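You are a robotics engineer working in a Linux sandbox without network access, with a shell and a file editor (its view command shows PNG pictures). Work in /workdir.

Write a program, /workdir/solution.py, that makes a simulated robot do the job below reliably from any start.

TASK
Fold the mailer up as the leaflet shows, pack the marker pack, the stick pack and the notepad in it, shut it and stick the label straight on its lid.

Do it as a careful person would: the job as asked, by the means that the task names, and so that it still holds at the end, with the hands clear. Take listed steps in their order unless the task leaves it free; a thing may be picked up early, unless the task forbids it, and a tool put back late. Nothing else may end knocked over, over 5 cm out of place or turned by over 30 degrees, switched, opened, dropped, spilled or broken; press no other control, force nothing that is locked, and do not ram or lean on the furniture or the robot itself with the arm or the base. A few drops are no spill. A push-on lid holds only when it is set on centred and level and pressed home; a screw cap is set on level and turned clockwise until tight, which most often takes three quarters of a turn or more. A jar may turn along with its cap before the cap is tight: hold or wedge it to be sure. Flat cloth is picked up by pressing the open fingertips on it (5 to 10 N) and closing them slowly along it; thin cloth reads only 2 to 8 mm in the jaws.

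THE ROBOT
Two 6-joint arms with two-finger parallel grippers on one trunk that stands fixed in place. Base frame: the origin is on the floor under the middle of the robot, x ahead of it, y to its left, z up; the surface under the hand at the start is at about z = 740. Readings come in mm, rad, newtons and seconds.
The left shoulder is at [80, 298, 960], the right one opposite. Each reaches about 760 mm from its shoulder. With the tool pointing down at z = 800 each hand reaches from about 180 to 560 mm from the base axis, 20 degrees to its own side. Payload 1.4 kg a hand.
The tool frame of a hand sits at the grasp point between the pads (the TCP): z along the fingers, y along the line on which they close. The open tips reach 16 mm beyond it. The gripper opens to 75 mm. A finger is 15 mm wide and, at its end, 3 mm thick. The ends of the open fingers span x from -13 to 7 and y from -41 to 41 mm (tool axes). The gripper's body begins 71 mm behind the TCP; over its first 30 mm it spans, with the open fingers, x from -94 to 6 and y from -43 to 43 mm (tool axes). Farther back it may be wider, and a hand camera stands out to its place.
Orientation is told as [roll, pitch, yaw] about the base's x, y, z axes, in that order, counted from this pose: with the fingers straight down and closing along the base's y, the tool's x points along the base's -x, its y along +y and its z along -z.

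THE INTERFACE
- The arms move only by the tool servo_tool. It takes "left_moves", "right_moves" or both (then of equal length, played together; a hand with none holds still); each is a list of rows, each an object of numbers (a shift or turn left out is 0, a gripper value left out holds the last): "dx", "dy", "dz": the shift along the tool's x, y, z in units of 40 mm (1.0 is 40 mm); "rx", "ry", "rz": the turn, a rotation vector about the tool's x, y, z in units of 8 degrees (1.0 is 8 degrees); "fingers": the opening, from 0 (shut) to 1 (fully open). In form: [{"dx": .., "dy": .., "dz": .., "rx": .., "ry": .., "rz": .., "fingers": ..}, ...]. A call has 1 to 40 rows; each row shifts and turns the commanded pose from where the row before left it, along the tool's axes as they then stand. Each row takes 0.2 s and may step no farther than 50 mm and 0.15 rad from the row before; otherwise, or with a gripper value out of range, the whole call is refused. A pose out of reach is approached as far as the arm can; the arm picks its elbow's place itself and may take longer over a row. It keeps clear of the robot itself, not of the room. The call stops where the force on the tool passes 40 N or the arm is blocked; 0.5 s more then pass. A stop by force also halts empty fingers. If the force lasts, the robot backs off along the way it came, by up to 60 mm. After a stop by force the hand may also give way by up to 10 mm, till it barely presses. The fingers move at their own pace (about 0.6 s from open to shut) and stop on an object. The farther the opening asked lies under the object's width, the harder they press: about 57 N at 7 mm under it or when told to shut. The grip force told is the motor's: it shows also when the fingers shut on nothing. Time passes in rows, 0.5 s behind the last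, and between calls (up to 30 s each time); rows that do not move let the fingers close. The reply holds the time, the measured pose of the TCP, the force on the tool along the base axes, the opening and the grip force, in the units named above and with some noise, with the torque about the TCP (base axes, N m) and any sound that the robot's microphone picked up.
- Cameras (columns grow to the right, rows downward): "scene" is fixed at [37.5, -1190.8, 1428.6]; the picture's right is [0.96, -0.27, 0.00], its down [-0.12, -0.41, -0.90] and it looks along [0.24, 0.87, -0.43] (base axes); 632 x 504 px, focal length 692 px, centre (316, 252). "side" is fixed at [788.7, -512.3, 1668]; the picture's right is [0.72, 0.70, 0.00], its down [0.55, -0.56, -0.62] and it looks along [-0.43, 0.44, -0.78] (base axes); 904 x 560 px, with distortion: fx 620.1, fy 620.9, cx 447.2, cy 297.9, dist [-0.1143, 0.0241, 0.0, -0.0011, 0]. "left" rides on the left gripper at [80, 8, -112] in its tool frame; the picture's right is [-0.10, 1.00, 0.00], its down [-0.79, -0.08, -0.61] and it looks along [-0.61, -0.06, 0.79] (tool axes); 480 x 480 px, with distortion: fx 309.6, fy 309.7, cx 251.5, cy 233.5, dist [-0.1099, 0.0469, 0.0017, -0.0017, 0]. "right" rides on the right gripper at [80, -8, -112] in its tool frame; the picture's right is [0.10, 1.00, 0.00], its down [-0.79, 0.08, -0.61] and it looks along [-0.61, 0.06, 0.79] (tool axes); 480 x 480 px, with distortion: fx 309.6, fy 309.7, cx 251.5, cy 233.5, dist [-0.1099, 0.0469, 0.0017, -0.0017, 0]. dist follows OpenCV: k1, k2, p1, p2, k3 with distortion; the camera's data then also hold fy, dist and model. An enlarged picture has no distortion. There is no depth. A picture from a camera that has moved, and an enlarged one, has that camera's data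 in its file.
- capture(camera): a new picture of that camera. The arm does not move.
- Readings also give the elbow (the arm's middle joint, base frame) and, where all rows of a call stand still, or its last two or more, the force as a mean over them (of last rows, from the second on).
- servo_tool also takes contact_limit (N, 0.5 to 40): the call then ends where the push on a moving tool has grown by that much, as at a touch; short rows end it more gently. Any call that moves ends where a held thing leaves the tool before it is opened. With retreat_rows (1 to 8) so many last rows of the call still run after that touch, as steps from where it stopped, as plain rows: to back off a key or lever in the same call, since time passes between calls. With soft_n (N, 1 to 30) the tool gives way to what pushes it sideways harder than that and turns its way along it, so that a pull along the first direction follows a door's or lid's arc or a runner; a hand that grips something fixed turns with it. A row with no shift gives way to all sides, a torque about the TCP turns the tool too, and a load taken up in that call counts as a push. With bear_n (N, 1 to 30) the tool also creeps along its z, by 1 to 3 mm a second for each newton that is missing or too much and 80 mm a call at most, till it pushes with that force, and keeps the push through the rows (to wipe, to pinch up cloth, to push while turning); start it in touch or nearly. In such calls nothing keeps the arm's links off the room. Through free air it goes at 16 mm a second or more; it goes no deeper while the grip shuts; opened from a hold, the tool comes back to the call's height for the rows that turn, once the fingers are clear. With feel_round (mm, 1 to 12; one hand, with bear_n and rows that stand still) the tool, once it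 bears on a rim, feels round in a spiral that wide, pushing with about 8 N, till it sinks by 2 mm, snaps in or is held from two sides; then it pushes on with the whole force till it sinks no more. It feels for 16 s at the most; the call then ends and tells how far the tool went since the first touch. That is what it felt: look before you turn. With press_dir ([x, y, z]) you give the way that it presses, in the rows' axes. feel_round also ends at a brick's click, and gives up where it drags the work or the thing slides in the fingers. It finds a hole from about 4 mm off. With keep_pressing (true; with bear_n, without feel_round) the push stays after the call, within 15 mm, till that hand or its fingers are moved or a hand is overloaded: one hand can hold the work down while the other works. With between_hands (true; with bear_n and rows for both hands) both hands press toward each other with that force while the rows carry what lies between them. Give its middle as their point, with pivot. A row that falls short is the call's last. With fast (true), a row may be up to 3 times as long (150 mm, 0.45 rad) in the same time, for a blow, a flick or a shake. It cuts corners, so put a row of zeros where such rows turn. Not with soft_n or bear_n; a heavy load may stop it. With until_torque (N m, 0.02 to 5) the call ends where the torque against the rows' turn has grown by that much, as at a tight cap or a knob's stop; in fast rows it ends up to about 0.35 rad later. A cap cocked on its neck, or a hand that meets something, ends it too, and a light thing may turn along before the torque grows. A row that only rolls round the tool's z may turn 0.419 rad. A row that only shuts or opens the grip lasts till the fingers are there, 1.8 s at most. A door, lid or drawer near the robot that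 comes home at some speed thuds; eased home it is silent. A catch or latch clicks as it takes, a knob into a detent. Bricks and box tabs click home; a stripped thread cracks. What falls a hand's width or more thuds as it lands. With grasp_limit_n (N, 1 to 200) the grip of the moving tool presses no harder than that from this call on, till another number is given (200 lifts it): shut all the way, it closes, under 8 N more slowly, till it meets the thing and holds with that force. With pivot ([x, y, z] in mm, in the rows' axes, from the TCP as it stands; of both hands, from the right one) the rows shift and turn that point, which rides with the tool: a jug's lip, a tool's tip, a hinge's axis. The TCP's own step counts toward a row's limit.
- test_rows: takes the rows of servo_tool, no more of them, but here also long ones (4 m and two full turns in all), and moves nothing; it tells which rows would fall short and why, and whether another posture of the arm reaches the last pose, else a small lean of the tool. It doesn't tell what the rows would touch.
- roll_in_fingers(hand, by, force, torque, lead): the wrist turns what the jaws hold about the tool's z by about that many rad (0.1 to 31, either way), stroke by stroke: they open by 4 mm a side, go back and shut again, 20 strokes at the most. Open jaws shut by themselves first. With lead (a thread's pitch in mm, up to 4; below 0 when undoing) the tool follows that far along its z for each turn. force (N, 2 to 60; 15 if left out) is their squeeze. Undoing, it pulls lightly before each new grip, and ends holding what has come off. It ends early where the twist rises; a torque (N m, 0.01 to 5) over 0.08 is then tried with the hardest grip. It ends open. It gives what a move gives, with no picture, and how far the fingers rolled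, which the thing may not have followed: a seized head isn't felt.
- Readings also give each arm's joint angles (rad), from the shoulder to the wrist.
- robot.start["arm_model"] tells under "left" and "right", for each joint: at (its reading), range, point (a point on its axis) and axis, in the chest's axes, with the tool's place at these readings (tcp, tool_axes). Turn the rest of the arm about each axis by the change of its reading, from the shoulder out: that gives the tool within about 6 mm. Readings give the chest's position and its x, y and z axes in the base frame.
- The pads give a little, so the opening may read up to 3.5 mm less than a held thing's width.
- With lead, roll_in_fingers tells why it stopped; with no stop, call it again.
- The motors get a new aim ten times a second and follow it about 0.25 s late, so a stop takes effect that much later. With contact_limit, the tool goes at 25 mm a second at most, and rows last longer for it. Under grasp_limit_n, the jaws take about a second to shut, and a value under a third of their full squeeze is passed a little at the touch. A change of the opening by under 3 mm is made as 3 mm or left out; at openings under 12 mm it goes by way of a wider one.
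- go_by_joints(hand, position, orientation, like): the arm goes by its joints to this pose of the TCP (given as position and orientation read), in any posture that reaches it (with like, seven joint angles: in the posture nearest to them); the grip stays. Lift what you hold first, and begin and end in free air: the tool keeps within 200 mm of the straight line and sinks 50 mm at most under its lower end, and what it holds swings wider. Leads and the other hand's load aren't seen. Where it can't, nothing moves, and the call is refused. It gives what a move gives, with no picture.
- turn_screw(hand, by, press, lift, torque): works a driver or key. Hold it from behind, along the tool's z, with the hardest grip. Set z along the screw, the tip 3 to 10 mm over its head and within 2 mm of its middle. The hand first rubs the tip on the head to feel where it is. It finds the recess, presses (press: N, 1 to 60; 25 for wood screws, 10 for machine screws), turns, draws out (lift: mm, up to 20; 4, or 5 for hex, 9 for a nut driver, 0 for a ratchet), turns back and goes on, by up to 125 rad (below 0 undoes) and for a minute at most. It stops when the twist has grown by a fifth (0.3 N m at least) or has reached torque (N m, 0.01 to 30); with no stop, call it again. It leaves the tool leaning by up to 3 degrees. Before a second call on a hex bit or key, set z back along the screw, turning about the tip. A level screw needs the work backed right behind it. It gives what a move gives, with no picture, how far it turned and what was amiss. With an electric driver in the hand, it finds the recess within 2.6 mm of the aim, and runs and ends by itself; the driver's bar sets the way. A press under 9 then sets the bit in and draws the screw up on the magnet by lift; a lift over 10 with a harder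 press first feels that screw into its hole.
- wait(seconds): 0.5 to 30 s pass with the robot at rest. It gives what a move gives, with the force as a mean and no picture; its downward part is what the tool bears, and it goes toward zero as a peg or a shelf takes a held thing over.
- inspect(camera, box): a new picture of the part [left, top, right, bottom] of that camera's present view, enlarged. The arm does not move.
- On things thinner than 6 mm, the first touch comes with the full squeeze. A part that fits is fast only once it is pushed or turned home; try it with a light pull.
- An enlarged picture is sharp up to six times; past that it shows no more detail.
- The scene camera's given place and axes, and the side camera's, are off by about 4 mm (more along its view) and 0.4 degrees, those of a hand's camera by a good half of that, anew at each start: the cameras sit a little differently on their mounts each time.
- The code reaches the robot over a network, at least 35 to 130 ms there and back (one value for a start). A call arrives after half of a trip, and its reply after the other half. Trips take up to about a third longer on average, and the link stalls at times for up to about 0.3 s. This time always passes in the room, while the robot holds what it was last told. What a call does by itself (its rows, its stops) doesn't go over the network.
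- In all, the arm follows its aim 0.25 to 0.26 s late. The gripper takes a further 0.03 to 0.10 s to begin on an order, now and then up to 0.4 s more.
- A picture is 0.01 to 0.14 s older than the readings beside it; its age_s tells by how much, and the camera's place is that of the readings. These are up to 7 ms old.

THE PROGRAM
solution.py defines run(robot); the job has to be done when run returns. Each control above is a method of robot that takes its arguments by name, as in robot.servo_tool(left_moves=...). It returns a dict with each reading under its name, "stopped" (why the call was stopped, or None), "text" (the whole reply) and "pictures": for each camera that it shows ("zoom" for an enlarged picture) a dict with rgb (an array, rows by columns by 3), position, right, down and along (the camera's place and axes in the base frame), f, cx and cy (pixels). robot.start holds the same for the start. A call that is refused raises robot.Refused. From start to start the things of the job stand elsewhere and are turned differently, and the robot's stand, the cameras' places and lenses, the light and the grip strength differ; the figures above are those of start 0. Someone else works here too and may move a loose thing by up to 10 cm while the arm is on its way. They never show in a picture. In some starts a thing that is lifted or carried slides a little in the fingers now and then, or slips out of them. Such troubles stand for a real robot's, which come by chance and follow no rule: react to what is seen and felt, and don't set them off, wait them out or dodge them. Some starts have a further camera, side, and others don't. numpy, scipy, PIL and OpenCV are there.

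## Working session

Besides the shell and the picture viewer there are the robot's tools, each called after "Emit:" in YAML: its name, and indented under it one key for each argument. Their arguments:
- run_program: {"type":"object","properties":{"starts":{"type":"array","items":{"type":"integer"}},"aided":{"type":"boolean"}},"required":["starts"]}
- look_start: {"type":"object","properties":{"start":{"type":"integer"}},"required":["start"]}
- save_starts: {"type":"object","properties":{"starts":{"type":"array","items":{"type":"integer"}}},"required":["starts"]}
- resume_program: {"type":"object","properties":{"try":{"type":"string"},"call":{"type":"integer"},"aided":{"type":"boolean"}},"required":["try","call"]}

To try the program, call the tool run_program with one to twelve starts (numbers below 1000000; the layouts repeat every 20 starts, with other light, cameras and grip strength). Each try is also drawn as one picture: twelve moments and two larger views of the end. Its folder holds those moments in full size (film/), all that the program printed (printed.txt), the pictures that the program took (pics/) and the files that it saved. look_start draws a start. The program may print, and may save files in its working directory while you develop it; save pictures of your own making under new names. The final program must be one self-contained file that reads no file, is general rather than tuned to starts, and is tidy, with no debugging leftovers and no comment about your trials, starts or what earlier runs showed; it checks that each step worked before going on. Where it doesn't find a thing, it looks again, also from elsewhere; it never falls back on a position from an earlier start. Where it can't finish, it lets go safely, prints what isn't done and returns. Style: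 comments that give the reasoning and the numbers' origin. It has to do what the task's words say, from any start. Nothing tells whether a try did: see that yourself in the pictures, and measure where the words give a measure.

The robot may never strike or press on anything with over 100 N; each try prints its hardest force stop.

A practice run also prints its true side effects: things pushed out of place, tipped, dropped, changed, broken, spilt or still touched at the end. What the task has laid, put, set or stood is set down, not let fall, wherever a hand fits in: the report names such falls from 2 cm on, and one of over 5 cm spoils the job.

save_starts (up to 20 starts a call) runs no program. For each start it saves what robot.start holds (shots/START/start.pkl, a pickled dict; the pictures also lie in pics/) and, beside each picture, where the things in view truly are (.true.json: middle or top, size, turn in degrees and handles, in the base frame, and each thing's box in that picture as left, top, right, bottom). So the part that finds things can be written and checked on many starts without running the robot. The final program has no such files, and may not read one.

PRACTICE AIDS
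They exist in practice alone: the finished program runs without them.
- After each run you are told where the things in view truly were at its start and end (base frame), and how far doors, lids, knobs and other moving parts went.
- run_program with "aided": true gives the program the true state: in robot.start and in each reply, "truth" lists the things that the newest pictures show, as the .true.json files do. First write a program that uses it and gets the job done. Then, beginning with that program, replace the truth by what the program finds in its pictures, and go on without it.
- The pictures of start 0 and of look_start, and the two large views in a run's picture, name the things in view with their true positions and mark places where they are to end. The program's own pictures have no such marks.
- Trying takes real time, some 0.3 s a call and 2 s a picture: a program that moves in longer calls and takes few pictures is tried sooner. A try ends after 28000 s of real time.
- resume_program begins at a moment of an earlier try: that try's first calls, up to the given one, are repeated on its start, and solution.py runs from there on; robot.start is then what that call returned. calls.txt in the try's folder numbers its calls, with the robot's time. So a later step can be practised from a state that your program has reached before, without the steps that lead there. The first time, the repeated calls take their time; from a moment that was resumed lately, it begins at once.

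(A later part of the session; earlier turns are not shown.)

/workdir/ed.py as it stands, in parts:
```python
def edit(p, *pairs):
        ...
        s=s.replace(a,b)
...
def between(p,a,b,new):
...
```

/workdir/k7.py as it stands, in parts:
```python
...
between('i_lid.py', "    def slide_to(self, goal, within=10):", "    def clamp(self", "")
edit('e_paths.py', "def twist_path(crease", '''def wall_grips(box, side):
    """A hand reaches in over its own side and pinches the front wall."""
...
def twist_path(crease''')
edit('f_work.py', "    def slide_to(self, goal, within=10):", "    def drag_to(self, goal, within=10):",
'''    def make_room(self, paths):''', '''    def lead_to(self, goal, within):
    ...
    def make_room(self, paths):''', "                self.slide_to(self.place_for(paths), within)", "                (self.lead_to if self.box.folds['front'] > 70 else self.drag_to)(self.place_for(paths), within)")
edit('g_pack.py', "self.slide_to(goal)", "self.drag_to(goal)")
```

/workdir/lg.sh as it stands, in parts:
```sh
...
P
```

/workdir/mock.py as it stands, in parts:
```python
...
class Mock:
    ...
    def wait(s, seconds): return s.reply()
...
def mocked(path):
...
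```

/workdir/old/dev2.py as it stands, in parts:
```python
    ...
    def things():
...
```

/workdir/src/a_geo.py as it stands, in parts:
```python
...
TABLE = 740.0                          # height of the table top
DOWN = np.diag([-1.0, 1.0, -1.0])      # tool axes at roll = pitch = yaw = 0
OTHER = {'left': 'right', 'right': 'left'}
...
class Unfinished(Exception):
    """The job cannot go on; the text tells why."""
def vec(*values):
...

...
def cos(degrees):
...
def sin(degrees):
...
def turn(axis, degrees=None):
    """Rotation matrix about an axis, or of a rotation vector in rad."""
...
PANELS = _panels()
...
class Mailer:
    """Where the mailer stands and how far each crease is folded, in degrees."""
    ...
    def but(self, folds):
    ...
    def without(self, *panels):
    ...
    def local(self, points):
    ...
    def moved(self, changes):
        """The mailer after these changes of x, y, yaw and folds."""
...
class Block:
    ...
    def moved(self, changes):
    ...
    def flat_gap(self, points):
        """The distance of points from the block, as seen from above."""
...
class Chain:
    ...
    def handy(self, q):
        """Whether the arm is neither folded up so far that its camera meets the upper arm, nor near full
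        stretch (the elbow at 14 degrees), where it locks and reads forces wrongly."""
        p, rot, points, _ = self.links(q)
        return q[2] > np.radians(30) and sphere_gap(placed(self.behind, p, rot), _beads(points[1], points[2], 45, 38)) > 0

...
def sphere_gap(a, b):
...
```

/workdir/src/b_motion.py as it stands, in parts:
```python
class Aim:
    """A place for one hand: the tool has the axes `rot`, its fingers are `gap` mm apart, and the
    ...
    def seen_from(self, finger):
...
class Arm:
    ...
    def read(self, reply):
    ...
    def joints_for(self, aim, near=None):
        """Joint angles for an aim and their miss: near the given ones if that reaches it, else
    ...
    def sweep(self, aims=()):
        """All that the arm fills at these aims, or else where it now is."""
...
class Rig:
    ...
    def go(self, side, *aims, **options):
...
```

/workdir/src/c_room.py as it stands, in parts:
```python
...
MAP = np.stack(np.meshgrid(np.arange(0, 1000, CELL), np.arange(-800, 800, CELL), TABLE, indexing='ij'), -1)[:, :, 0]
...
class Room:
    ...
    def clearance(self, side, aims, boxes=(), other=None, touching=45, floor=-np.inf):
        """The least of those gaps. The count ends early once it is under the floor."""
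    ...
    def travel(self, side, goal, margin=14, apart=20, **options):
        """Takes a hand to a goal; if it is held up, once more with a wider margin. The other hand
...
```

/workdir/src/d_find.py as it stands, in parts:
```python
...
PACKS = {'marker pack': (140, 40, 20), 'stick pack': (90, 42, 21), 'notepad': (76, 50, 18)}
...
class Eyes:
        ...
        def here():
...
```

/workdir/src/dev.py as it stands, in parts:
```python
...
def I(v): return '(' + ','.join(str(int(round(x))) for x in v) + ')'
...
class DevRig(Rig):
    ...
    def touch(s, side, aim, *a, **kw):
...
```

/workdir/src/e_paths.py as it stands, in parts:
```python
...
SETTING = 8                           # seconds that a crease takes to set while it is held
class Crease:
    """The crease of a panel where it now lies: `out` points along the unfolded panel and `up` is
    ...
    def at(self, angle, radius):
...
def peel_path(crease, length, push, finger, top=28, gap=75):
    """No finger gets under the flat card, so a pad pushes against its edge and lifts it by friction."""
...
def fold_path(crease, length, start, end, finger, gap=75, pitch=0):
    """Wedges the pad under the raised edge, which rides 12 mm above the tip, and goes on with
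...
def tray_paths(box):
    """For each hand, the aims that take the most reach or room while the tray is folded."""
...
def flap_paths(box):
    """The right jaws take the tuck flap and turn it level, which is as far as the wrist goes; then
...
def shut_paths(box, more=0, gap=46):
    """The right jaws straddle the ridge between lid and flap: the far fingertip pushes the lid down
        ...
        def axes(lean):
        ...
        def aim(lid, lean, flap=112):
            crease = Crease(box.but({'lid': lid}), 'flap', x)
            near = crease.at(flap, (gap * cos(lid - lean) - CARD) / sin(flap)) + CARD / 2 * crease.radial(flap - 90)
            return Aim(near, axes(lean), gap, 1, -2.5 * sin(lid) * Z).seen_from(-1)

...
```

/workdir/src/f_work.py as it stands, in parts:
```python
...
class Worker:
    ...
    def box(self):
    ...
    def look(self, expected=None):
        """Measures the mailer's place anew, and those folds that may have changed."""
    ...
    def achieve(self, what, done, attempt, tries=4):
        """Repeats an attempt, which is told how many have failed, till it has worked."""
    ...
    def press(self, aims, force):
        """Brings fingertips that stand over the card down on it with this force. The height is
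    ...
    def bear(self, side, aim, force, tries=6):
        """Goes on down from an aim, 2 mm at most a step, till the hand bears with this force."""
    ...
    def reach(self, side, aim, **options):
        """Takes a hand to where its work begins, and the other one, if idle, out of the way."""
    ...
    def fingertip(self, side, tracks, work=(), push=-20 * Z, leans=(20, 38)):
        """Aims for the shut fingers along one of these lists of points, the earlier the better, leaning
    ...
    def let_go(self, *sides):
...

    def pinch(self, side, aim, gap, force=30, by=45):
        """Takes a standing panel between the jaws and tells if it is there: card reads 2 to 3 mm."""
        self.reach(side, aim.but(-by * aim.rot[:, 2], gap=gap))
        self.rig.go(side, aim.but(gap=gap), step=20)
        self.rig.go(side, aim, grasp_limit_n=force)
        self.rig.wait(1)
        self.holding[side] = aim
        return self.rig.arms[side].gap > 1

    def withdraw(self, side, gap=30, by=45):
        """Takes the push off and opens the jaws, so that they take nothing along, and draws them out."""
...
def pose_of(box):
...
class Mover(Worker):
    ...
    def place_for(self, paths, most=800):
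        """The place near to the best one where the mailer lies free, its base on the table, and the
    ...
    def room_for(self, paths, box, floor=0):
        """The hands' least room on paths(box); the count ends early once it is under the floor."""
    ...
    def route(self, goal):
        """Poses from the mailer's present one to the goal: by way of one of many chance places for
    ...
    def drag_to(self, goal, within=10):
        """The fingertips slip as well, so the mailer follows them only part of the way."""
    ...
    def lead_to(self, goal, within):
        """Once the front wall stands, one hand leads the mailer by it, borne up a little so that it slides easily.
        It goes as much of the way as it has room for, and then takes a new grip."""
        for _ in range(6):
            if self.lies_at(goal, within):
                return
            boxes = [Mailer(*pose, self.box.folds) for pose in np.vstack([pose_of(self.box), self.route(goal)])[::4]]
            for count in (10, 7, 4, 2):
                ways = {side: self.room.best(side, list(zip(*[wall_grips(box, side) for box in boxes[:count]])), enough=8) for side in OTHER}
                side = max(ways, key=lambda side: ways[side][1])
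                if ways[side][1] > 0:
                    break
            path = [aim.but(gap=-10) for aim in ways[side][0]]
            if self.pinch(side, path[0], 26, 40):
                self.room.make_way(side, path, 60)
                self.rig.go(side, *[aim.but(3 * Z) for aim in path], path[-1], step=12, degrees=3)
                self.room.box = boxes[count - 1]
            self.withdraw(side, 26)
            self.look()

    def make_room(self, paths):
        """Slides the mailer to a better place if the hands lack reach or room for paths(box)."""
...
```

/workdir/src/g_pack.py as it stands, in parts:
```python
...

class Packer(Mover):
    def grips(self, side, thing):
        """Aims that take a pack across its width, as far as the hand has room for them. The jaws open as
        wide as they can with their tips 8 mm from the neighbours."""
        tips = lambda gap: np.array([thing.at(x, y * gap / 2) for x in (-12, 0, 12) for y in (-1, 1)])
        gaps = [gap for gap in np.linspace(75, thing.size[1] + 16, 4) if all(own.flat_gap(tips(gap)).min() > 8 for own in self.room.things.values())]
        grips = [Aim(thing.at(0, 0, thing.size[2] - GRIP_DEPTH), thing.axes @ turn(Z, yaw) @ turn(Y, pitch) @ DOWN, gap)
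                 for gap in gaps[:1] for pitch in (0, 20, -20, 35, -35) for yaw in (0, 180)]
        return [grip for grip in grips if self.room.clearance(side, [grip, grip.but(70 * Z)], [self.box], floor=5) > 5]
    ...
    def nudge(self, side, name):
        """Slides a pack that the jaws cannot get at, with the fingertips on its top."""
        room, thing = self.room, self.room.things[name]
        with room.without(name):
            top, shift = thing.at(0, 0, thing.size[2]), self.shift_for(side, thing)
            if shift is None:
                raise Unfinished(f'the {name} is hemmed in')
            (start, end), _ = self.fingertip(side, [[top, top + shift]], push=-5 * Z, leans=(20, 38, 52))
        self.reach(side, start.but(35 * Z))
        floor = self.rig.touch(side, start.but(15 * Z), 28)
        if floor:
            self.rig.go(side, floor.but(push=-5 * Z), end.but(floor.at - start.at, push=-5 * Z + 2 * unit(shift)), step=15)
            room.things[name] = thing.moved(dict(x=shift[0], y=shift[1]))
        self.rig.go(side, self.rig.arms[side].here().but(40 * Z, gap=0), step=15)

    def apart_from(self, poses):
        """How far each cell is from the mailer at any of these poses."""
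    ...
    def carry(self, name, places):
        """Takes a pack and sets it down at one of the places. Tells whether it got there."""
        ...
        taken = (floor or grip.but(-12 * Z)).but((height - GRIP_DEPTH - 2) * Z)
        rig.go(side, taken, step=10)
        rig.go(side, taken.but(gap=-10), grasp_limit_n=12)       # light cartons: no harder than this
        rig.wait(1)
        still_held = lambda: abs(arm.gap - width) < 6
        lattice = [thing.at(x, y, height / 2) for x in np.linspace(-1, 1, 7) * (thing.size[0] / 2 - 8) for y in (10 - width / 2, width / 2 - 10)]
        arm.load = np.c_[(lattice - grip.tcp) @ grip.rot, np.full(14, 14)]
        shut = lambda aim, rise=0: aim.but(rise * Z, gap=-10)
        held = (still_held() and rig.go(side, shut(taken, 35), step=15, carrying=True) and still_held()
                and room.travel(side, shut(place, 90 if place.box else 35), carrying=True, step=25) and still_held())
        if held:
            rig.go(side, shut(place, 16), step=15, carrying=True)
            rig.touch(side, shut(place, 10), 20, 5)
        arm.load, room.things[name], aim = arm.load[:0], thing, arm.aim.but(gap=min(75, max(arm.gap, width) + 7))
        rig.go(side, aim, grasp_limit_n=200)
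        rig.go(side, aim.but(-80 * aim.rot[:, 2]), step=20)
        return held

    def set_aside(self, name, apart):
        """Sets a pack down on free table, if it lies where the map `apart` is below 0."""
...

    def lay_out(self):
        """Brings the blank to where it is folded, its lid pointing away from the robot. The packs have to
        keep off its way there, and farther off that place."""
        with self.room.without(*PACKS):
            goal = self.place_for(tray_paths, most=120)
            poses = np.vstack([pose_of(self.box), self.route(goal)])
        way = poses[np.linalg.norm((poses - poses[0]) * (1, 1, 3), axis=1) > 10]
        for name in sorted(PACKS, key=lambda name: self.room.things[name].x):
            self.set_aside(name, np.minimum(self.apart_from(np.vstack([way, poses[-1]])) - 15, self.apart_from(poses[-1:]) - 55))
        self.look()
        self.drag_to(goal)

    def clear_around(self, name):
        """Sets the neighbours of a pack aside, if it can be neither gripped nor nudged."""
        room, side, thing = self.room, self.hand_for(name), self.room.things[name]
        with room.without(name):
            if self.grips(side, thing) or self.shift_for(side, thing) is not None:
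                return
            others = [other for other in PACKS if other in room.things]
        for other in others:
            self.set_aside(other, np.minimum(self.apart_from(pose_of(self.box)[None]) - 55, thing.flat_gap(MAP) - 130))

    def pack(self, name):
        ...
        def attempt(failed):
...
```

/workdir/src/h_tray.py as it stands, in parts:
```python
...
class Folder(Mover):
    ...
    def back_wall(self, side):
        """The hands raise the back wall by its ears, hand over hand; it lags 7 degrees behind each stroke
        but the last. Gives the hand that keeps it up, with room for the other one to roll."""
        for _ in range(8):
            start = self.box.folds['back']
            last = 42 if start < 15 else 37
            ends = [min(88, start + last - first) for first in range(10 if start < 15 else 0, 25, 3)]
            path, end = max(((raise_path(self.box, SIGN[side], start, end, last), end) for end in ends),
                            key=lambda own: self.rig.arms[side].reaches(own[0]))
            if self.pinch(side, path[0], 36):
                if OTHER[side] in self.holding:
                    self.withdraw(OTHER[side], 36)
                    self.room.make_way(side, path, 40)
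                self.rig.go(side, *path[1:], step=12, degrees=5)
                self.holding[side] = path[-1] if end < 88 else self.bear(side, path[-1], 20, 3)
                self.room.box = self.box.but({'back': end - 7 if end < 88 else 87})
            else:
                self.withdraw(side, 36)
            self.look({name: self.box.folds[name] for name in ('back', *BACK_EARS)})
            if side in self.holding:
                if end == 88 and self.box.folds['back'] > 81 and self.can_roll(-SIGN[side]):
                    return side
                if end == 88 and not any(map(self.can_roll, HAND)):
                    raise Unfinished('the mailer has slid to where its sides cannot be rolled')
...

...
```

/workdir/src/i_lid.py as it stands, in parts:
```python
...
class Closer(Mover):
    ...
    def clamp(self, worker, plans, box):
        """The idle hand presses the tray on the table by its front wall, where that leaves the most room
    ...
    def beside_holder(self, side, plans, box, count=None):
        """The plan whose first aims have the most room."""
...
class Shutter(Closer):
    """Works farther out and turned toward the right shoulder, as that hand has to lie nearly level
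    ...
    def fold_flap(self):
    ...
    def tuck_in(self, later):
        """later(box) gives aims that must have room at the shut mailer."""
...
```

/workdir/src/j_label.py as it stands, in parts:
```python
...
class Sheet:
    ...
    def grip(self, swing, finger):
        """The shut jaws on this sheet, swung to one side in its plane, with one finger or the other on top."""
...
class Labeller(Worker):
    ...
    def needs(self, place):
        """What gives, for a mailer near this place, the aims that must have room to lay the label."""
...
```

```bash
cd /workdir && cat src/i_lid.py; V=1 T=36 W=170 ./lg.sh 101 30 "#866 look"
```

```text
# ------------------------------------------------------------ shutting the lid

class Closer(Mover):
    best_place = vec(410, 15, -90)

    def clamp(self, worker, plans, box):
        """The idle hand presses the tray on the table by its front wall, where that leaves the most room
        for one of the worker's plans. Tells whether it holds."""
        side, found = OTHER[worker], []
        for plan in plans:
            own = self.room.clearance(worker, plan, [box])
            (hold,), room = self.room.best(side, [[grip] for grip in wall_grips(self.box, side)], other=self.rig.arms[worker].sweep(plan), enough=7)
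            found.append((min(own, room, 7), hold.but(gap=-10)))
        aim = max(found, key=lambda pair: pair[0])[1]
        if self.pinch(side, aim, 26, 40):
            self.holding[side] = self.bear(side, aim, 12, 3)
        else:
            self.withdraw(side, 26)
        self.look({'lid': self.box.folds['lid']})
        return side in self.holding

    def beside_holder(self, side, plans, box, count=None):
        """The plan whose first aims have the most room."""
        other = self.rig.arms[OTHER[side]].sweep([self.holding[OTHER[side]]])
        return max(plans, key=lambda plan: (self.rig.arms[side].reaches(plan), min(self.room.clearance(side, plan[:count], [box], other), 15)))

    def wing(self, sign):
        rig, side, name = self.rig, HAND[sign], named('wing', sign)
        paths = lambda box: wing_twist(box, sign) + wing_squeeze(box, sign)[:-1]

        def attempt(failed):
            self.make_room(lambda box: {side: paths(box)})
            if not self.clamp(side, [paths(self.box)], self.box.without(name)):
                return
            if self.box.folds[name] < 40:
                path = wing_twist(self.box, sign)
                if self.pinch(side, path[0], 36, 30):
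                    rig.go(side, *path[1:], step=20)
                    rig.wait(4)
                    rig.go(side, *path[-2:-5:-1], step=20)
                self.withdraw(side)
                self.look({name: 58, 'lid': self.box.folds['lid']})
            if self.box.folds[name] >= 40:
                path = wing_squeeze(self.box, sign, max(15 - 3 * failed, 10))
                self.reach(side, path[0])
                for aim in path[1:]:
                    rig.go(side, aim, step=12)
                rig.wait(SETTING)
                rig.go(side, *[aim.but(push=0 * Z) for aim in path[-2:-5:-1] + [path[-4].but(-70 * path[0].rot[:, 2])]], step=20)
                self.room.box = self.box.but({name: 92})
            self.withdraw(OTHER[side], 26)
            self.look({own: self.box.folds[own] for own in (name, 'lid')})

        self.achieve('fold a wing of the lid in', lambda: self.box.folds[name] > 81, attempt)


class Shutter(Closer):
    """Works farther out and turned toward the right shoulder, as that hand has to lie nearly level
    between the mailer and the chest."""

    best_place = vec(435, 20, -76)
    side = 'right'

    def fold_flap(self):
        rig, side = self.rig, self.side
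        path = self.beside_holder(side, flap_paths(self.box), self.box)
        if self.pinch(side, path[1], 46, 40):
            rig.go(side, *path[2:7], step=12, degrees=5)
            rig.wait(2)
            rig.go(side, *path[7:10], step=12)
            rig.wait(4)
            rig.go(side, path[10], step=12)
        self.withdraw(side, 46, 45)
        self.look({'flap': 65, 'lid': 2})

    def shut(self):
        """A flap that lands on the front wall keeps the hand 18 mm too high. The lid is then let up
        again, and brought down with the flap turned in further."""
        rig, side = self.rig, self.side
        paths = [self.beside_holder(side, shut_paths(self.box, more), self.box.without('flap', 'lid'), 4) for more in (0, 6, 12)]
        self.reach(side, paths[0][0])
        for aim in paths[0][1:4]:
            rig.go(side, aim, step=12)
        self.withdraw(OTHER[side], 26, 70)
        for path in paths:
            for aim in path[4:9]:
                rig.go(side, aim, step=12)
            if rig.arms[side].here(-1).at[2] < path[8].at[2] + 10:
                break
            rig.go(side, *path[7:3:-1], step=12)
        else:
            self.withdraw(side, 60, 70)
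            return self.look({'lid': 25, 'flap': 65})
        for aim in path[9:-1]:
            rig.go(side, aim, step=12)
        rig.go(side, path[-1], step=8)
        self.bear(side, path[-1], 15, 4)
        rig.wait(SETTING)
        rig.go(side, path[-1].but(10 * Z, push=0 * Z), path[-1].but(90 * Z, push=0 * Z), step=15)
        self.room.box = self.box.but({'flap': 90})
        self.look({'lid': 90})

    def tuck_in(self, later):
        """later(box) gives aims that must have room at the shut mailer."""
        def paths(box):
            upright = box.but({'lid': 0, 'flap': 0})
            return {self.side: flap_paths(upright)[0] + shut_paths(upright)[0] + later(box)}

        def attempt(failed):
            self.make_room(paths)
            if self.clamp(self.side, (flap_paths if self.box.folds['flap'] < 45 else shut_paths)(self.box), self.box.without('flap', 'lid')):
                if self.box.folds['flap'] < 45:
                    self.fold_flap()
                if self.box.folds['flap'] >= 45:
                    self.shut()
                else:
                    self.withdraw(OTHER[self.side], 26)

        self.achieve('shut the lid', lambda: self.box.folds['lid'] > 85, attempt, 3)
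        self.room.box = self.box.but(dict.fromkeys(list(PANELS)[1:], 90))
 #866 look3 [444,13,-75] e(-2,1)-0.5 sh0.89 lid=-0+0
  .#867 travel r(45,46,254) e(-1,-2,-5) F(1,-6,-3) o45    > 
  .#868 pinch r(25,61,217) e(0,-2,-5) F(2,-6,-1) o45    > 
  .#869 pinch r(25,58,216) e(0,-4,-5) F(0,1,3) o2    > at=(445,13,-75,0) flap=22
  .#871 fold_flap r(25,108,175) e(0,0,5) F(3,-5,4) o2    > at=(446,14,-75,0) lid=-25 flap=115
  .#873 fold_flap r(25,3,189) e(0,-1,-2) F(0,4,0) o2    > at=(446,13,-75,0) lid=15 flap=68
  .#875 fold_flap r(27,29,193) e(2,-1,-2) F(1,-4,2) o2    > at=(445,13,-75,0) front=91 lid=3 flap=79
  .#876 withdraw r(23,29,192) e(-2,-1,-3) F(0,-1,1) o46    > lid=2 flap=64
  .#877 withdraw r(45,-11,195) e(-2,-2,-3) F(-2,2,-3) o46    > 
  .#878 travel r(113,-85,270) e(-1,1,-1) F(-1,-4,-2) o46    > back=91
 #882 look3 [445,13,-75] e(-1,1)-0.0 sh0.83 flap=64-1 lid=2+2
  .#883 travel r(18,61,235) e(-2,-3,-2) F(0,-3,-1) o46    > 
  .#884 shut r(16,66,208) e(-4,0,2) F(-1,-6,0) o46    > lid=8 flap=73
  .#885 shut r(15,66,193) e(-5,-2,4) F(1,-7,3) o46    > lid=10 flap=99
  .#886 shut r(13,35,164) e(-7,0,3) F(1,6,4) o47    > lid=16 flap=113
  .#887 withdraw l(-55,-62,42) e(1,5,-4) F(-2,-3,1) o26    > at=(446,13,-75,0) flap=114
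  .#888 withdraw l(-110,-64,90) e(-1,1,-3) F(0,1,-2) o26    > 
  .#889 shut r(16,14,149) e(-4,-4,0) F(0,0,2) o46    > lid=32 flap=110
  .#890 shut r(20,-8,130) e(0,-6,-6) F(-1,3,0) o46    > at=(449,12,-75,0) lid=50 flap=105
  .#891 shut r(23,-28,107) e(3,-12,-14) F(1,-2,3) o46    > at=(451,12,-75,0) lid=67 flap=90 wing-=93
  .#892 shut r(23,-30,94) e(3,-9,-13) F(1,-1,3) o46    > at=(457,13,-74,0) lid=75 flap=81
  .#893 shut r(20,-22,91) e(0,-4,-5) F(-1,-3,3) o46    > at=(465,17,-74,0) lid=77 flap=76
  .#894 shut r(21,-32,77) e(1,-10,-10) F(0,-3,2) o46    > lid=85 flap=64
  .#895 shut r(20,-30,74) e(0,-4,-4) F(1,-1,6) o64    > at=(466,17,-74,0) lid=86 flap=56
  .#896 shut r(19,-30,71) e(-1,-2,3) F(6,-4,18) o67    > lid=87 flap=44
  .#897 bear r(20,-31,71) e(0,-3,1) F(4,-1,16) o67    > at=(466,18,-74,0) flap=42
  .#898 bear r(21,-31,69) e(1,-3,-2) F(2,-3,18) o67    > flap=41
  .#899 bear r(21,-31,70) e(1,-3,-2) F(1,-1,14) o67    > flap=40
  .#900 bear r(22,-31,70) e(2,-3,-2) F(0,1,15) o67    > 
  .#902 shut r(19,-30,157) e(-1,-2,-1) F(-1,0,-4) o67    > lid=55 flap=53
  .#903 travel l(-151,59,157) e(-1,4,-4) F(-1,-4,0) o26    > 
  .#906 travel r(-55,-103,200) e(1,-6,-4) F(0,0,-1) o67    > 
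 #910 look4 [466,18,-74] e(0,1)+0.5 sh0.81 lid=55+1 flap=53+37
  .#911 travel l(-351,-82,192) e(-1,-2,2) F(1,3,1) o26    > 
  .#912 travel r(85,-68,82) e(-3,-3,-1) F(0,-1,2) o26    > at=(476,27,-71,0) lid=78 flap=59 inner+=87 wing+=96
  .#913 pinch r(60,-66,46) e(-2,-2,0) F(0,-1,2) o26    > at=(485,41,-69,0) lid=82 flap=71 L=(530,-198,812,-88,2,807,817)Traceback (most recent call last):
  File "<stdin>", line 10, in <module>
BrokenPipeError: [Errno 32] Broken pipe
```

```bash
cd /workdir && for s in 21 22 23 26 29 34 38; do echo "## $s"; V=1 T=70 W=130 ./lg.sh 101 $s "== w\+" "== shut" | grep "look\| shut \|==" | tail -n +3 | sed 's/ F(/ F(/; s/   > / >/'| tail -11; done
```

```text
## 21
  .#886 shut r(15,19,152) e(-5,1,4) F(0,2,5) o46  >lid=27
  .#887 shut r(19,-10,130) e(-1,-8,-6) F(0,1,2) o46  >at=(429,16,-75,0) lid=49 flap=111
  .#888 shut r(21,-24,109) e(1,-8,-13) F(0,-2,3) o46  >at=(433,15,-75,0) lid=65 flap=106
  .#889 shut r(19,-23,104) e(-1,-2,-3) F(2,-1,6) o46  >at=(441,18,-75,0) lid=69 flap=104
  .#890 shut r(17,-16,101) e(-3,3,5) F(2,-3,7) o46  >at=(446,22,-75,0) lid=70 flap=103
  .#891 shut r(23,-28,80) e(3,-6,-7) F(0,-3,3) o46  >lid=84 flap=95
  .#892 shut r(24,-35,71) e(4,-9,-7) F(0,-1,3) o64  >at=(440,18,-77,0) front=89 lid=89 flap=90
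  .#893 shut r(23,-37,66) e(3,-9,-2) F(3,-5,12) o67  >lid=91 flap=89
  .#899 shut r(21,-30,157) e(1,-2,-1) F(-1,0,-2) o67  >
 #907 look4 [440,18,-77] e(-3,1)-0.2 sh0.90 lid=91-3
== shut done, call 907, 2100s real, cpu 115, clock 1573
## 22
  .#837 shut r(17,14,150) e(-3,-3,1) F(0,2,4) o46  >lid=31 flap=111
  .#838 shut r(20,-12,129) e(0,-10,-7) F(0,1,1) o46  >at=(437,24,-75,0) lid=50 flap=106
  .#839 shut r(21,-24,113) e(1,-8,-9) F(1,-2,4) o46  >at=(442,23,-74,0) front=90 lid=62 flap=103
  .#840 shut r(18,-19,112) e(-2,2,5) F(2,-2,7) o46  >at=(449,27,-74,0) front=91 flap=105
  .#841 shut r(19,-17,99) e(-1,2,3) F(0,-1,3) o46  >at=(451,28,-74,0) front=90 lid=69 flap=103
  .#842 shut r(23,-27,81) e(3,-5,-6) F(0,-3,2) o46  >lid=82 flap=97
  .#843 shut r(25,-30,72) e(5,-4,-6) F(0,-3,3) o64  >at=(450,27,-74,0) front=89 lid=87 flap=92
  .#844 shut r(23,-36,64) e(3,-8,-4) F(1,-3,6) o68  >at=(447,26,-75,0) lid=91 flap=89
  .#850 shut r(20,-29,159) e(0,-1,1) F(0,0,-2) o68  >
 #858 look4 [447,26,-75] e(2,1)+0.2 sh0.87 lid=91+0
== shut done, call 858, 1965s real, cpu 114, clock 1460
## 23
  .#857 shut r(15,16,153) e(-5,-1,4) F(0,3,4) o46  >lid=29 flap=112
  .#858 shut r(19,-12,129) e(-1,-10,-6) F(0,1,1) o46  >at=(452,5,-76,0) lid=51 flap=106
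  .#859 shut r(19,-22,116) e(-1,-6,-5) F(1,-1,3) o46  >at=(458,6,-75,0) front=91 lid=62 flap=102 inner-=92
  .#860 shut r(17,-21,109) e(-3,1,2) F(0,1,5) o46  >at=(464,10,-75,0) front=90 lid=66 flap=104
  .#861 shut r(18,-15,102) e(-2,3,6) F(0,-3,5) o46  >at=(467,11,-75,0) front=89 lid=70 flap=103
  .#862 shut r(22,-28,82) e(2,-6,-5) F(0,-3,2) o46  >at=(467,10,-75,0) lid=84 flap=95
  .#863 shut r(24,-31,72) e(4,-5,-6) F(0,-2,2) o64  >at=(464,10,-75,0) lid=89 flap=91
  .#864 shut r(22,-37,66) e(2,-9,-2) F(4,-4,11) o68  >at=(464,9,-75,0) lid=91 flap=89
  .#870 shut r(21,-28,159) e(1,0,1) F(0,1,-1) o68  >
 #878 look4 [464,9,-75] e(1,1)-0.4 sh0.88 lid=91-3
== shut done, call 878, 1976s real, cpu 111, clock 1482
## 26
  .#827 shut r(16,14,148) e(-4,-4,0) F(0,3,4) o46  >lid=30 flap=113
  .#828 shut r(21,-13,126) e(1,-11,-9) F(0,1,2) o46  >at=(432,19,-76,0) lid=51 flap=109
  .#829 shut r(22,-26,107) e(2,-10,-14) F(1,-2,4) o46  >at=(434,18,-76,0) lid=65 flap=104
  .#830 shut r(20,-27,101) e(0,-5,-6) F(3,-2,6) o46  >at=(440,21,-76,0) lid=69
  .#831 shut r(17,-18,99) e(-3,1,3) F(2,-4,8) o46  >at=(446,25,-76,0) lid=70 flap=103
  .#832 shut r(22,-31,78) e(2,-9,-9) F(0,-2,2) o46  >lid=85 flap=94
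  .#833 shut r(25,-34,69) e(5,-8,-9) F(0,-4,3) o64  >at=(444,24,-77,0) front=89 lid=90 flap=90
  .#834 shut r(23,-40,64) e(3,-12,-4) F(6,-4,15) o67  >at=(443,23,-78,0) lid=91 flap=88
  .#840 shut r(20,-31,154) e(0,-3,-4) F(0,0,-2) o67  >inner-=93
 #848 look4 [443,23,-78] e(-1,0)+0.6 sh0.88 lid=91-3
== shut done, call 848, 2017s real, cpu 120, clock 1453
## 29
  .#913 shut r(17,13,147) e(-3,-4,-2) F(-1,3,4) o46  >lid=32 flap=114
  .#914 shut r(20,-12,127) e(0,-11,-9) F(-1,2,1) o46  >at=(439,17,-75,0) lid=51 flap=110
  .#915 shut r(23,-27,107) e(3,-11,-15) F(0,-1,3) o46  >at=(443,16,-75,0) lid=67 flap=104
  .#916 shut r(22,-26,101) e(2,-5,-6) F(3,-5,8) o45  >at=(447,17,-74,0) lid=70 flap=107
  .#917 shut r(21,-18,99) e(1,1,3) F(2,-3,8) o46  >at=(452,21,-75,0) lid=71 flap=105
  .#918 shut r(24,-31,77) e(4,-9,-10) F(0,-2,2) o46  >at=(453,22,-75,0) front=89 lid=86 flap=93
  .#919 shut r(26,-36,68) e(6,-10,-10) F(1,-3,2) o64  >at=(451,20,-76,0) lid=91 flap=89
  .#920 shut r(24,-38,65) e(4,-10,-3) F(5,-4,15) o67  >at=(451,21,-76,0) flap=88
  .#926 shut r(22,-31,154) e(2,-3,-4) F(-1,-1,-3) o67  >
 #934 look4 [451,21,-76] e(0,1)+0.4 sh0.88 lid=91-3
== shut done, call 934, 2142s real, cpu 120, clock 1598
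## 34
  .#823 shut r(15,18,152) e(-5,0,3) F(0,4,4) o46  >lid=28
  .#824 shut r(19,-12,129) e(-1,-10,-7) F(0,2,2) o46  >at=(433,18,-75,0) lid=50 flap=109
  .#825 shut r(20,-22,111) e(0,-6,-11) F(0,-1,3) o46  >at=(439,20,-75,0) front=91 lid=64 flap=105
  .#826 shut r(19,-23,103) e(-1,-1,-4) F(0,-2,6) o46  >at=(445,22,-74,0) front=90 lid=69 flap=104
  .#827 shut r(17,-15,101) e(-3,4,5) F(1,-4,7) o46  >at=(450,25,-75,0) lid=70 flap=103
  .#828 shut r(22,-28,79) e(2,-6,-8) F(0,-3,3) o46  >at=(450,26,-75,0) lid=84 flap=95
  .#829 shut r(23,-31,70) e(3,-5,-8) F(0,-2,2) o64  >at=(450,25,-75,0) front=89 lid=90 flap=90
  .#830 shut r(22,-36,65) e(2,-8,-3) F(4,-6,15) o67  >at=(449,25,-75,0) lid=92 flap=88
  .#836 shut r(20,-29,155) e(0,-1,-3) F(-1,0,-2) o67  >
 #844 look4 [449,25,-75] e(-2,3)+0.2 sh0.90 lid=92-4
== shut done, call 844, 1936s real, cpu 111, clock 1414
## 38
  .#841 shut r(15,19,150) e(-5,1,2) F(0,3,6) o46  >lid=29 flap=113
  .#842 shut r(20,-7,129) e(0,-5,-7) F(-1,3,0) o46  >at=(445,18,-74,0) lid=50 flap=107
  .#843 shut r(20,-20,114) e(0,-4,-7) F(1,-2,4) o46  >at=(449,18,-74,0) front=91 lid=62 flap=102
  .#844 shut r(18,-18,110) e(-2,3,2) F(0,1,3) o46  >at=(455,23,-73,0) front=90 lid=65 flap=104
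  .#845 shut r(18,-14,100) e(-2,4,4) F(1,-3,5) o46  >at=(457,23,-73,0) front=89 lid=70 flap=103 inner+=92
  .#846 shut r(22,-27,80) e(2,-5,-7) F(0,-3,2) o46  >lid=83 flap=96
  .#847 shut r(25,-32,71) e(5,-6,-7) F(1,-3,3) o64  >at=(454,21,-74,0) lid=88 flap=91
  .#848 shut r(23,-36,65) e(3,-8,-3) F(3,-4,12) o67  >lid=91 flap=89
  .#854 shut r(21,-27,156) e(1,1,-2) F(-1,0,-2) o67  >
 #862 look4 [454,21,-74] e(-2,0)-0.0 sh0.89 lid=91-3
== shut done, call 862, 2021s real, cpu 113, clock 1526
```

```bash
cd /workdir
cat ed.py; sed -n '/def track/,/def seek_pack/p' src/d_find.py | head -120
```

```text
def edit(p, *pairs):
    p='/workdir/src/'+p; s=open(p).read()
    for a,b in zip(pairs[::2],pairs[1::2]):
        assert s.count(a)==1,(p,s.count(a),a)
        s=s.replace(a,b)
    open(p,'w').write(s)
def between(p,a,b,new):
    p='/workdir/src/'+p; s=open(p).read(); i=s.index(a); k=s.index(b,i) if b else len(s); open(p,'w').write(s[:i]+new+s[k:])
    def track(self, expected):
        """Measures the mailer's place and these folds. Where the pictures do not bear that out, all is
        in doubt: someone may have moved it, or a fold may have sprung."""
        room, loose = self.room, list(expected)
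        boxes = [room.box.but(expected)] + [room.box] * (len(loose) > 1)
        for _ in range(4):
            room.box = boxes[0]
            views = self.views_of_box(loose)
            box, share = self.locate(boxes, loose, views)
            if share < SURE:
                box, share = max((box, share), self.locate(guesses(box, views), loose, views), key=lambda own: own[1])
            moved, room.box = np.hypot(box.x - room.box.x, box.y - room.box.y), box
            if share >= SURE and moved < 60:
                return
            boxes, loose = [box], loose if share >= SURE else [name for name, angle in box.folds.items() if angle % 90 or name in loose]
        raise Unfinished('the mailer is not where or how it should be')

    def locate(self, boxes, loose, views):
        return locate(boxes, loose, views)
```

```bash
cd /workdir && export OMP_NUM_THREADS=1 OPENBLAS_NUM_THREADS=1 && python3 - <<'E'
exec(open('ed.py').read())
edit('a_geo.py','''        """Whether the arm is neither folded up so far that its camera meets the upper arm, nor near full
        stretch (the elbow at 14 degrees), where it locks and reads forces wrongly."""''',
'''        """Whether the arm is neither near full stretch (the elbow at 14 degrees), where it locks and reads
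        forces wrongly, nor folded up so far that its hand meets the shoulder or its camera the upper arm."""''',
"return q[2] > np.radians(30) and sphere_gap(","return 30 < np.degrees(q[2]) < 139 and sphere_gap(")
between('g_pack.py',"        held = (still_held() and rig.go","        arm.load, room.things[name]",'''        bring = lambda aim: room.travel(side, shut(aim, 90 if aim.box else 35), carrying=True, step=25) and still_held()
        arrived = still_held() and rig.go(side, shut(taken, 35), step=15, carrying=True) and still_held() and bring(place)
        if not arrived and still_held():        # held up on the way, it goes back
            place = taken
            bring(place)
        if still_held():
            rig.go(side, shut(place, 16), step=15, carrying=True)
            rig.touch(side, shut(place, 10), 20, 5)
''')
edit('g_pack.py',"        return held\n","        return arrived\n")
between('g_pack.py',"    def lay_out(self):","    def clear_around",'''    def lay_out(self):
        """Brings the blank to where it is folded, its lid pointing away from the robot. The packs are to
        keep off its way there, and farther off that place; it has to make do with those that cannot be moved."""
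        with self.room.without(*PACKS):
            goal = self.place_for(tray_paths, most=120)
            poses = np.vstack([pose_of(self.box), self.route(goal)])
        way = poses[np.linalg.norm((poses - poses[0]) * (1, 1, 3), axis=1) > 10]
        for name in sorted(PACKS, key=lambda name: self.room.things[name].x):
            with contextlib.suppress(HemmedIn):
                self.set_aside(name, np.minimum(self.apart_from(np.vstack([way, poses[-1]])) - 15, self.apart_from(poses[-1:]) - 55))
        self.look()
        self.drag_to(self.place_for(tray_paths, most=120))

''')
edit('g_pack.py',"raise Unfinished(f'the {name} is hemmed in')","raise HemmedIn(f'the {name} is hemmed in')",
"class Packer(Mover):",'''class HemmedIn(Unfinished):
    """A pack can be neither gripped nor nudged."""


class Packer(Mover):''',
'''        for other in others:
            self.set_aside(other, np.minimum(self.apart_from(pose_of(self.box)[None]) - 55, thing.flat_gap(MAP) - 130))''',
'''        for other in others:
            with contextlib.suppress(HemmedIn):
                self.set_aside(other, np.minimum(self.apart_from(pose_of(self.box)[None]) - 55, thing.flat_gap(MAP) - 130))''')
edit('h_tray.py',"if self.pinch(side, path[0], 36):","if self.pinch(side, path[0], 36, 200):",
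"but the last. Gives the hand","but the last, and the ear turns in any but the hardest grip. Gives the hand")
edit('f_work.py','''                    break
            path = [aim.but(gap=-10) for aim in ways[side][0]]''','''                    break
            if ways[side][1] < -8:
                return
            path = [aim.but(gap=-10) for aim in ways[side][0]]''',"def pinch(self, side, aim, gap, force=30, by=45)","def pinch(self, side, aim, gap, force, by=45)")
between('i_lid.py',"    def fold_flap(self):","    def tuck_in",'''    def fold_flap(self):
        rig, side = self.rig, self.side
        if not self.clamp(side, flap_paths(self.box), self.box.without('flap', 'lid')):
            return
        path = self.beside_holder(side, flap_paths(self.box), self.box)
        if self.pinch(side, path[1], 46, 40):
            rig.go(side, *path[2:7], step=12, degrees=5)
            rig.wait(2)
            rig.go(side, *path[7:10], step=12)
            rig.wait(4)
            rig.go(side, path[10], step=12)
        self.withdraw(side, 46, 45)
        self.withdraw(OTHER[side], 26)
        self.look({'flap': 65, 'lid': 2})

    def back_stop(self, side, work):
        """A fingertip stands on the table right behind the tray, which the flap's spring would
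        otherwise squeeze out of the other hand's jaws."""
        tracks = [[self.box.at(x, y, 0) for y in (90, 66)] for x in (-10, -40)]
        (first, aim), _ = self.fingertip(side, tracks, work, -12 * Z, leans=(35, 50))
        self.reach(side, first.but(25 * Z))
        self.rig.go(side, first.but(10 * Z), aim.but(10 * Z), step=10)
        self.press({side: aim}, 12)
        self.look({name: self.box.folds[name] for name in ('lid', 'flap')})

    def shut(self):
        """A flap that lands on the front wall keeps the hand 18 mm too high. The lid is then let up
        again, and brought down with the flap turned in further."""
        rig, side = self.rig, self.side
        self.back_stop(OTHER[side], shut_paths(self.box)[0])
        paths = [self.beside_holder(side, shut_paths(self.box, more), self.box.without('flap', 'lid'), 4) for more in (0, 6, 12)]
        self.reach(side, paths[0][0])
        for aim in paths[0][1:4]:
            rig.go(side, aim, step=12)
        for path in paths:
            for aim in path[4:9]:
                rig.go(side, aim, step=12)
            if rig.arms[side].here(-1).at[2] < path[8].at[2] + 10:
                for aim in path[9:]:
                    rig.go(side, aim, step=10)
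                self.bear(side, path[-1], 15, 4)
                rig.wait(SETTING)
                rig.go(side, path[-1].but(10 * Z, push=0 * Z), path[-1].but(90 * Z, push=0 * Z), step=15)
                self.room.box = self.box.but({'lid': 90, 'flap': 90})
                break
            rig.go(side, *path[7:3:-1], step=12)
        else:
            self.withdraw(side, 60, 70)
            self.room.box = self.box.but({'lid': 30})
        self.let_go(OTHER[side])
        self.look({'lid': self.box.folds['lid']})

''')
between('i_lid.py',"        def attempt(failed):\n            self.make_room(paths)","        self.achieve('shut the lid'",'''        def attempt(failed):
            if self.box.folds['lid'] > 45:
                raise Unfinished('the flap has ended outside the tray')
            if self.box.folds['flap'] < 45:
                self.make_room(paths)
                self.fold_flap()
            if self.box.folds['flap'] >= 45:
                self.shut()

''')
edit('e_paths.py',"return Aim(near, axes(lean), gap, 1, -2.5 * sin(lid) * Z).seen_from(-1)","return Aim(near, axes(lean), gap, 1, -2.5 * sin(lid) * Z + np.interp(lid, (17, 57, 66, 72), (0, 2.5, 2, 0)) * ahead).seen_from(-1)")
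E
cat > k8.py <<'E'
exec(open('mock.py').read())
def T(name,f):
    t0=time.time(); n=rig.robot.n
    try: f()
    except Unfinished as e: print('  UNF',e)
    print(name,rig.robot.n-n,'calls',round(time.time()-t0),'s',I(pose_of(room.box)))
for r in sys.argv[2:]:
  if sys.argv[1]=='lay':
    rig,room,eyes,m=mocked(r+'/cp_survey'); P=Packer(rig,room,eyes); F=Folder(rig,room,eyes); print(r)
    P.nudge=lambda *a: (Packer.nudge(P,*a), print('nudged',a[1],I(room.things[a[1]].at(0,0))))
    P.carry=lambda n,p: (setattr(m,'width',PACKS[n][1]), print('carry',n), Packer.carry(P,n,p), setattr(m,'width',3))[2]
    m.floor=lambda at: TABLE+20*any(t.flat_gap(at)<1 for k,t in room.things.items() if k in PACKS)
    T('lay',P.lay_out); print({k[:4]:I((t.x,t.y,t.yaw)) for k,t in room.things.items()}, 'room',P.room_for(tray_paths,room.box,-99))
    room.box=room.box.but({k:90 for k in PANELS if k[:4] not in ('base','lid','flap','wing')})
    for name in PACKS: T(name,lambda:P.pack(name))
  else:
    rig,room,eyes,m=mocked(r+'/cp_w+'); S=Shutter(rig,room,eyes); L=Labeller(rig,room,eyes)
    S.fingertip=lambda *a,**k: (lambda o:(print('stop',I(room.box.local(o[0][1].at)),I(100*o[0][1].rot[:,2]@room.box.axes),I(100*o[0][1].rot[:,0]@room.box.axes),o[1]),o)[1])(Shutter.fingertip(S,*a,**k))
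    T('shut',lambda:S.tuck_in(L.needs(S.best_place)))
E
(python3 k8.py shut 101_start30 101_start21 > v/o1.txt 2>&1 &) ; python3 k8.py lay 101_start24 101_start32 101_start36; cat v/o1.txt
```

```text
101_start24
carry notepad
  .#119 touch left -1.7
  .#135 touch left -2.7
lay 44 calls 13 s (350,135,-97)
{'feed': '(411,-214,258)', 'mark': '(325,535,38)', 'stic': '(455,468,121)', 'note': '(230,430,150)'} room -inf
carry marker pack
  .#165 touch left -2.4
  .#182 touch left None
marker pack 29 calls 2 s (350,135,-97)
carry stick pack
  .#195 touch left -2.4
  .#212 touch left None
stick pack 30 calls 2 s (350,135,-97)
carry notepad
  .#223 touch left -2.8
  .#240 touch left None
notepad 28 calls 1 s (350,135,-97)
101_start32
carry stick pack
lay 27 calls 18 s (380,90,270)
{'feed': '(378,-273,297)', 'mark': '(471,455,98)', 'stic': '(201,309,82)', 'note': '(277,428,78)'} room -inf
carry marker pack
  .#147 touch left -1.7
  .#164 touch left None
marker pack 29 calls 1 s (380,90,270)
carry stick pack
  .#176 touch left 17.3
nudged stick pack (281,318,740)
  .#188 touch left -1.7
  .#206 touch left None
stick pack 42 calls 2 s (380,90,270)
carry notepad
  .#217 touch left -2.9
  .#234 touch left None
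notepad 28 calls 1 s (380,90,270)
101_start36
carry stick pack
  .#120 touch left -2.0
  .#137 touch left -2.2
lay 38 calls 5 s (400,15,-90)
{'feed': '(449,-364,278)', 'mark': '(628,433,79)', 'note': '(678,265,147)', 'stic': '(390,390,120)'} room -inf
carry marker pack
  .#157 touch left 18.3
nudged marker pack (583,412,740)
  .#168 touch left -1.6
  .#186 touch left None
marker pack 40 calls 6 s (400,15,-90)
carry stick pack
  .#199 touch left -3.0
  .#217 touch left None
stick pack 31 calls 2 s (400,15,-90)
carry notepad
  .#229 touch left 18.1
nudged notepad (630,276,740)
  .#240 touch left -2.9
  .#258 touch left None
notepad 41 calls 3 s (400,15,-90)
stop (-10,66,0) (74,-19,-64) (-6,-98,21) 1.459435070969274
shut 53 calls 8 s (440,50,-76)
stop (-10,66,0) (56,-14,-82) (-24,-97,0) -1.7625514111469132
shut 53 calls 10 s (450,65,-76)
```

```bash
cd /workdir && export OMP_NUM_THREADS=1 OPENBLAS_NUM_THREADS=1 && cat > q4.py <<'E'
exec(open('mock.py').read())
rig,room,eyes,m=mocked('101_start30/cp_w+'); S=Shutter(rig,room,eyes); L=Labeller(rig,room,eyes)
def q3(side,aims):
    q=None; out=[]
    for a in aims:
        q,miss=rig.arms[side].joints_for(a,q); out.append(int(np.degrees(q[2]))*(1 if miss<1 else -1))
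    return out
b=Mailer(445,13,-75,room.box.folds)
print('flap',q3('right',flap_paths(b)[0])); print('shut',q3('right',shut_paths(b)[0]))
for pose in ((385,15,-90),(400,15,-90),(380,90,-90),(350,135,-97)):
    b0=Mailer(*pose)
    for side,p in tray_paths(b0).items(): print(pose,side,q3(side,p))
    print(' front',q3('left',peel_path(Crease(b0, 'front', -32), 64, 15, -1, gap=36)+fold_path(Crease(b0, 'front', -80), 64, 12, 130, -1, 45)))
room.box=b.but({'flap':65,'lid':2}); box=room.box
other=rig.arms['right'].sweep(shut_paths(box)[0])
for x in (-10,-40):
 for lean,way in ((35,0),(50,0),(35,45),(50,45),(50,70),(60,45)):
  row=[]
  for cam in (-135,-90,-45,0,45,90):
    aim=Aim(box.at(x,66,0), turn(vec(sin(way+180), -cos(way+180), 0), lean) @ turn(Z, cam) @ DOWN, push=-12*Z)
    row.append('%4.0f/%4.0f'%(max(-99,room.clearance('left',[aim],[box])),max(-99,room.clearance('left',[aim],[],other))))
  print(x,lean,way,I(100*aim.rot[:,2]@box.axes),*row)
E
python3 q4.py
```

```text
flap [57, 59, 97, 121, 130, 124, 118, 127, 135, 144, 138]
shut [54, 52, 45, 65, 86, 114, 133, 138, 135, 114, 106, 104]
(385, 15, -90) left [149, 152, 155, 158, 160, 113, 84, 87, 104, 99, 98, 76, 113, 131, 105, 78, 121]
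(385, 15, -90) right [145, 146, 148, 151, 152, 106, 71, 74, 92, 86, 84, 59, 103, 121, 92, 61, 110]
 front [120, 118, 118, 118, 118, 118, 118, 116, 137, 136, 135, 134, 132, 129, 125, 120, 116, 111, 111]
(400, 15, -90) left [145, 149, 151, 155, 157, 109, 78, 81, 99, 95, 93, 70, 108, 127, 101, 72, 118]
(400, 15, -90) right [141, 143, 145, 147, 149, 101, 64, 67, 87, 81, 79, 50, 99, 118, 88, 53, 107]
 front [118, 116, 116, 116, 116, 116, 116, 114, 136, 135, 134, 132, 130, 127, 122, 118, 113, 108, 107]
(380, 90, -90) left [139, 146, 151, 157, 162, 109, 86, 90, 111, 110, 110, 85, 115, 136, 119, 90, 132]
(380, 90, -90) right [147, 146, 146, 146, 146, 107, 65, 66, 81, 69, 66, 42, 98, 112, 71, 37, 96]
 front [137, 136, 136, 136, 136, 135, 135, 133, 155, 153, 152, 150, 148, 144, 140, 135, 130, 126, 125]
(350, 135, -97) left [123, 134, 141, 150, 158, 101, 86, 91, 115, 119, 119, 90, 114, 139, 132, 98, 139]
(350, 135, -97) right [161, 155, 153, 151, 147, 124, 85, 83, 87, 70, 66, 60, 109, -112, 61, 49, 93]
 front [154, 153, 153, 153, 152, 152, 152, 149, 171, 169, 168, 165, 162, 158, 153, 148, 142, 138, 137]
-10 35 0 (-15,-55,-82)  -99/ -99  -99/ -99  -99/ -99  -99/ -99  -99/ -99  -99/ -99
-10 50 0 (-20,-74,-64)  -99/ -99  -99/ -99  -99/ -99  -99/ -99  -99/ -99  -99/ -99
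-10 35 45 (29,-50,-82)  -99/ -99  -99/ -99  -99/ -99  -99/ -99  -99/ -99  -99/ -99
-10 50 45 (38,-66,-64)  -99/ -99  -99/ -99  -99/ -99  -99/ -99  -99/ -99  -99/ -99
-10 50 70 (63,-44,-64)  -16/   8    0/   1  -99/ -99  -99/ -99  -20/ -19  -20/ -20
-10 60 45 (43,-75,-50)  -99/ -99  -99/ -99  -99/ -99  -99/ -99  -99/ -99  -99/ -99
-40 35 0 (-15,-55,-82)  -99/ -99  -99/ -99  -99/ -99  -99/ -99  -99/ -99  -99/ -99
-40 50 0 (-20,-74,-64)  -99/ -99  -99/ -99  -99/ -99  -99/ -99  -99/ -99  -99/ -99
-40 35 45 (29,-50,-82)  -99/ -99  -99/ -99  -99/ -99  -99/ -99  -99/ -99    8/   8
-40 50 45 (38,-66,-64)  -99/ -99  -99/ -99  -99/ -99  -99/ -99  -99/ -99  -99/ -99
-40 50 70 (63,-44,-64)  -99/ -99    0/   1    9/  18  -99/ -99  -19/ -19  -20/ -20
-40 60 45 (43,-75,-50)  -99/ -99  -99/ -99  -99/ -99  -99/ -99  -99/ -99  -99/ -99
```

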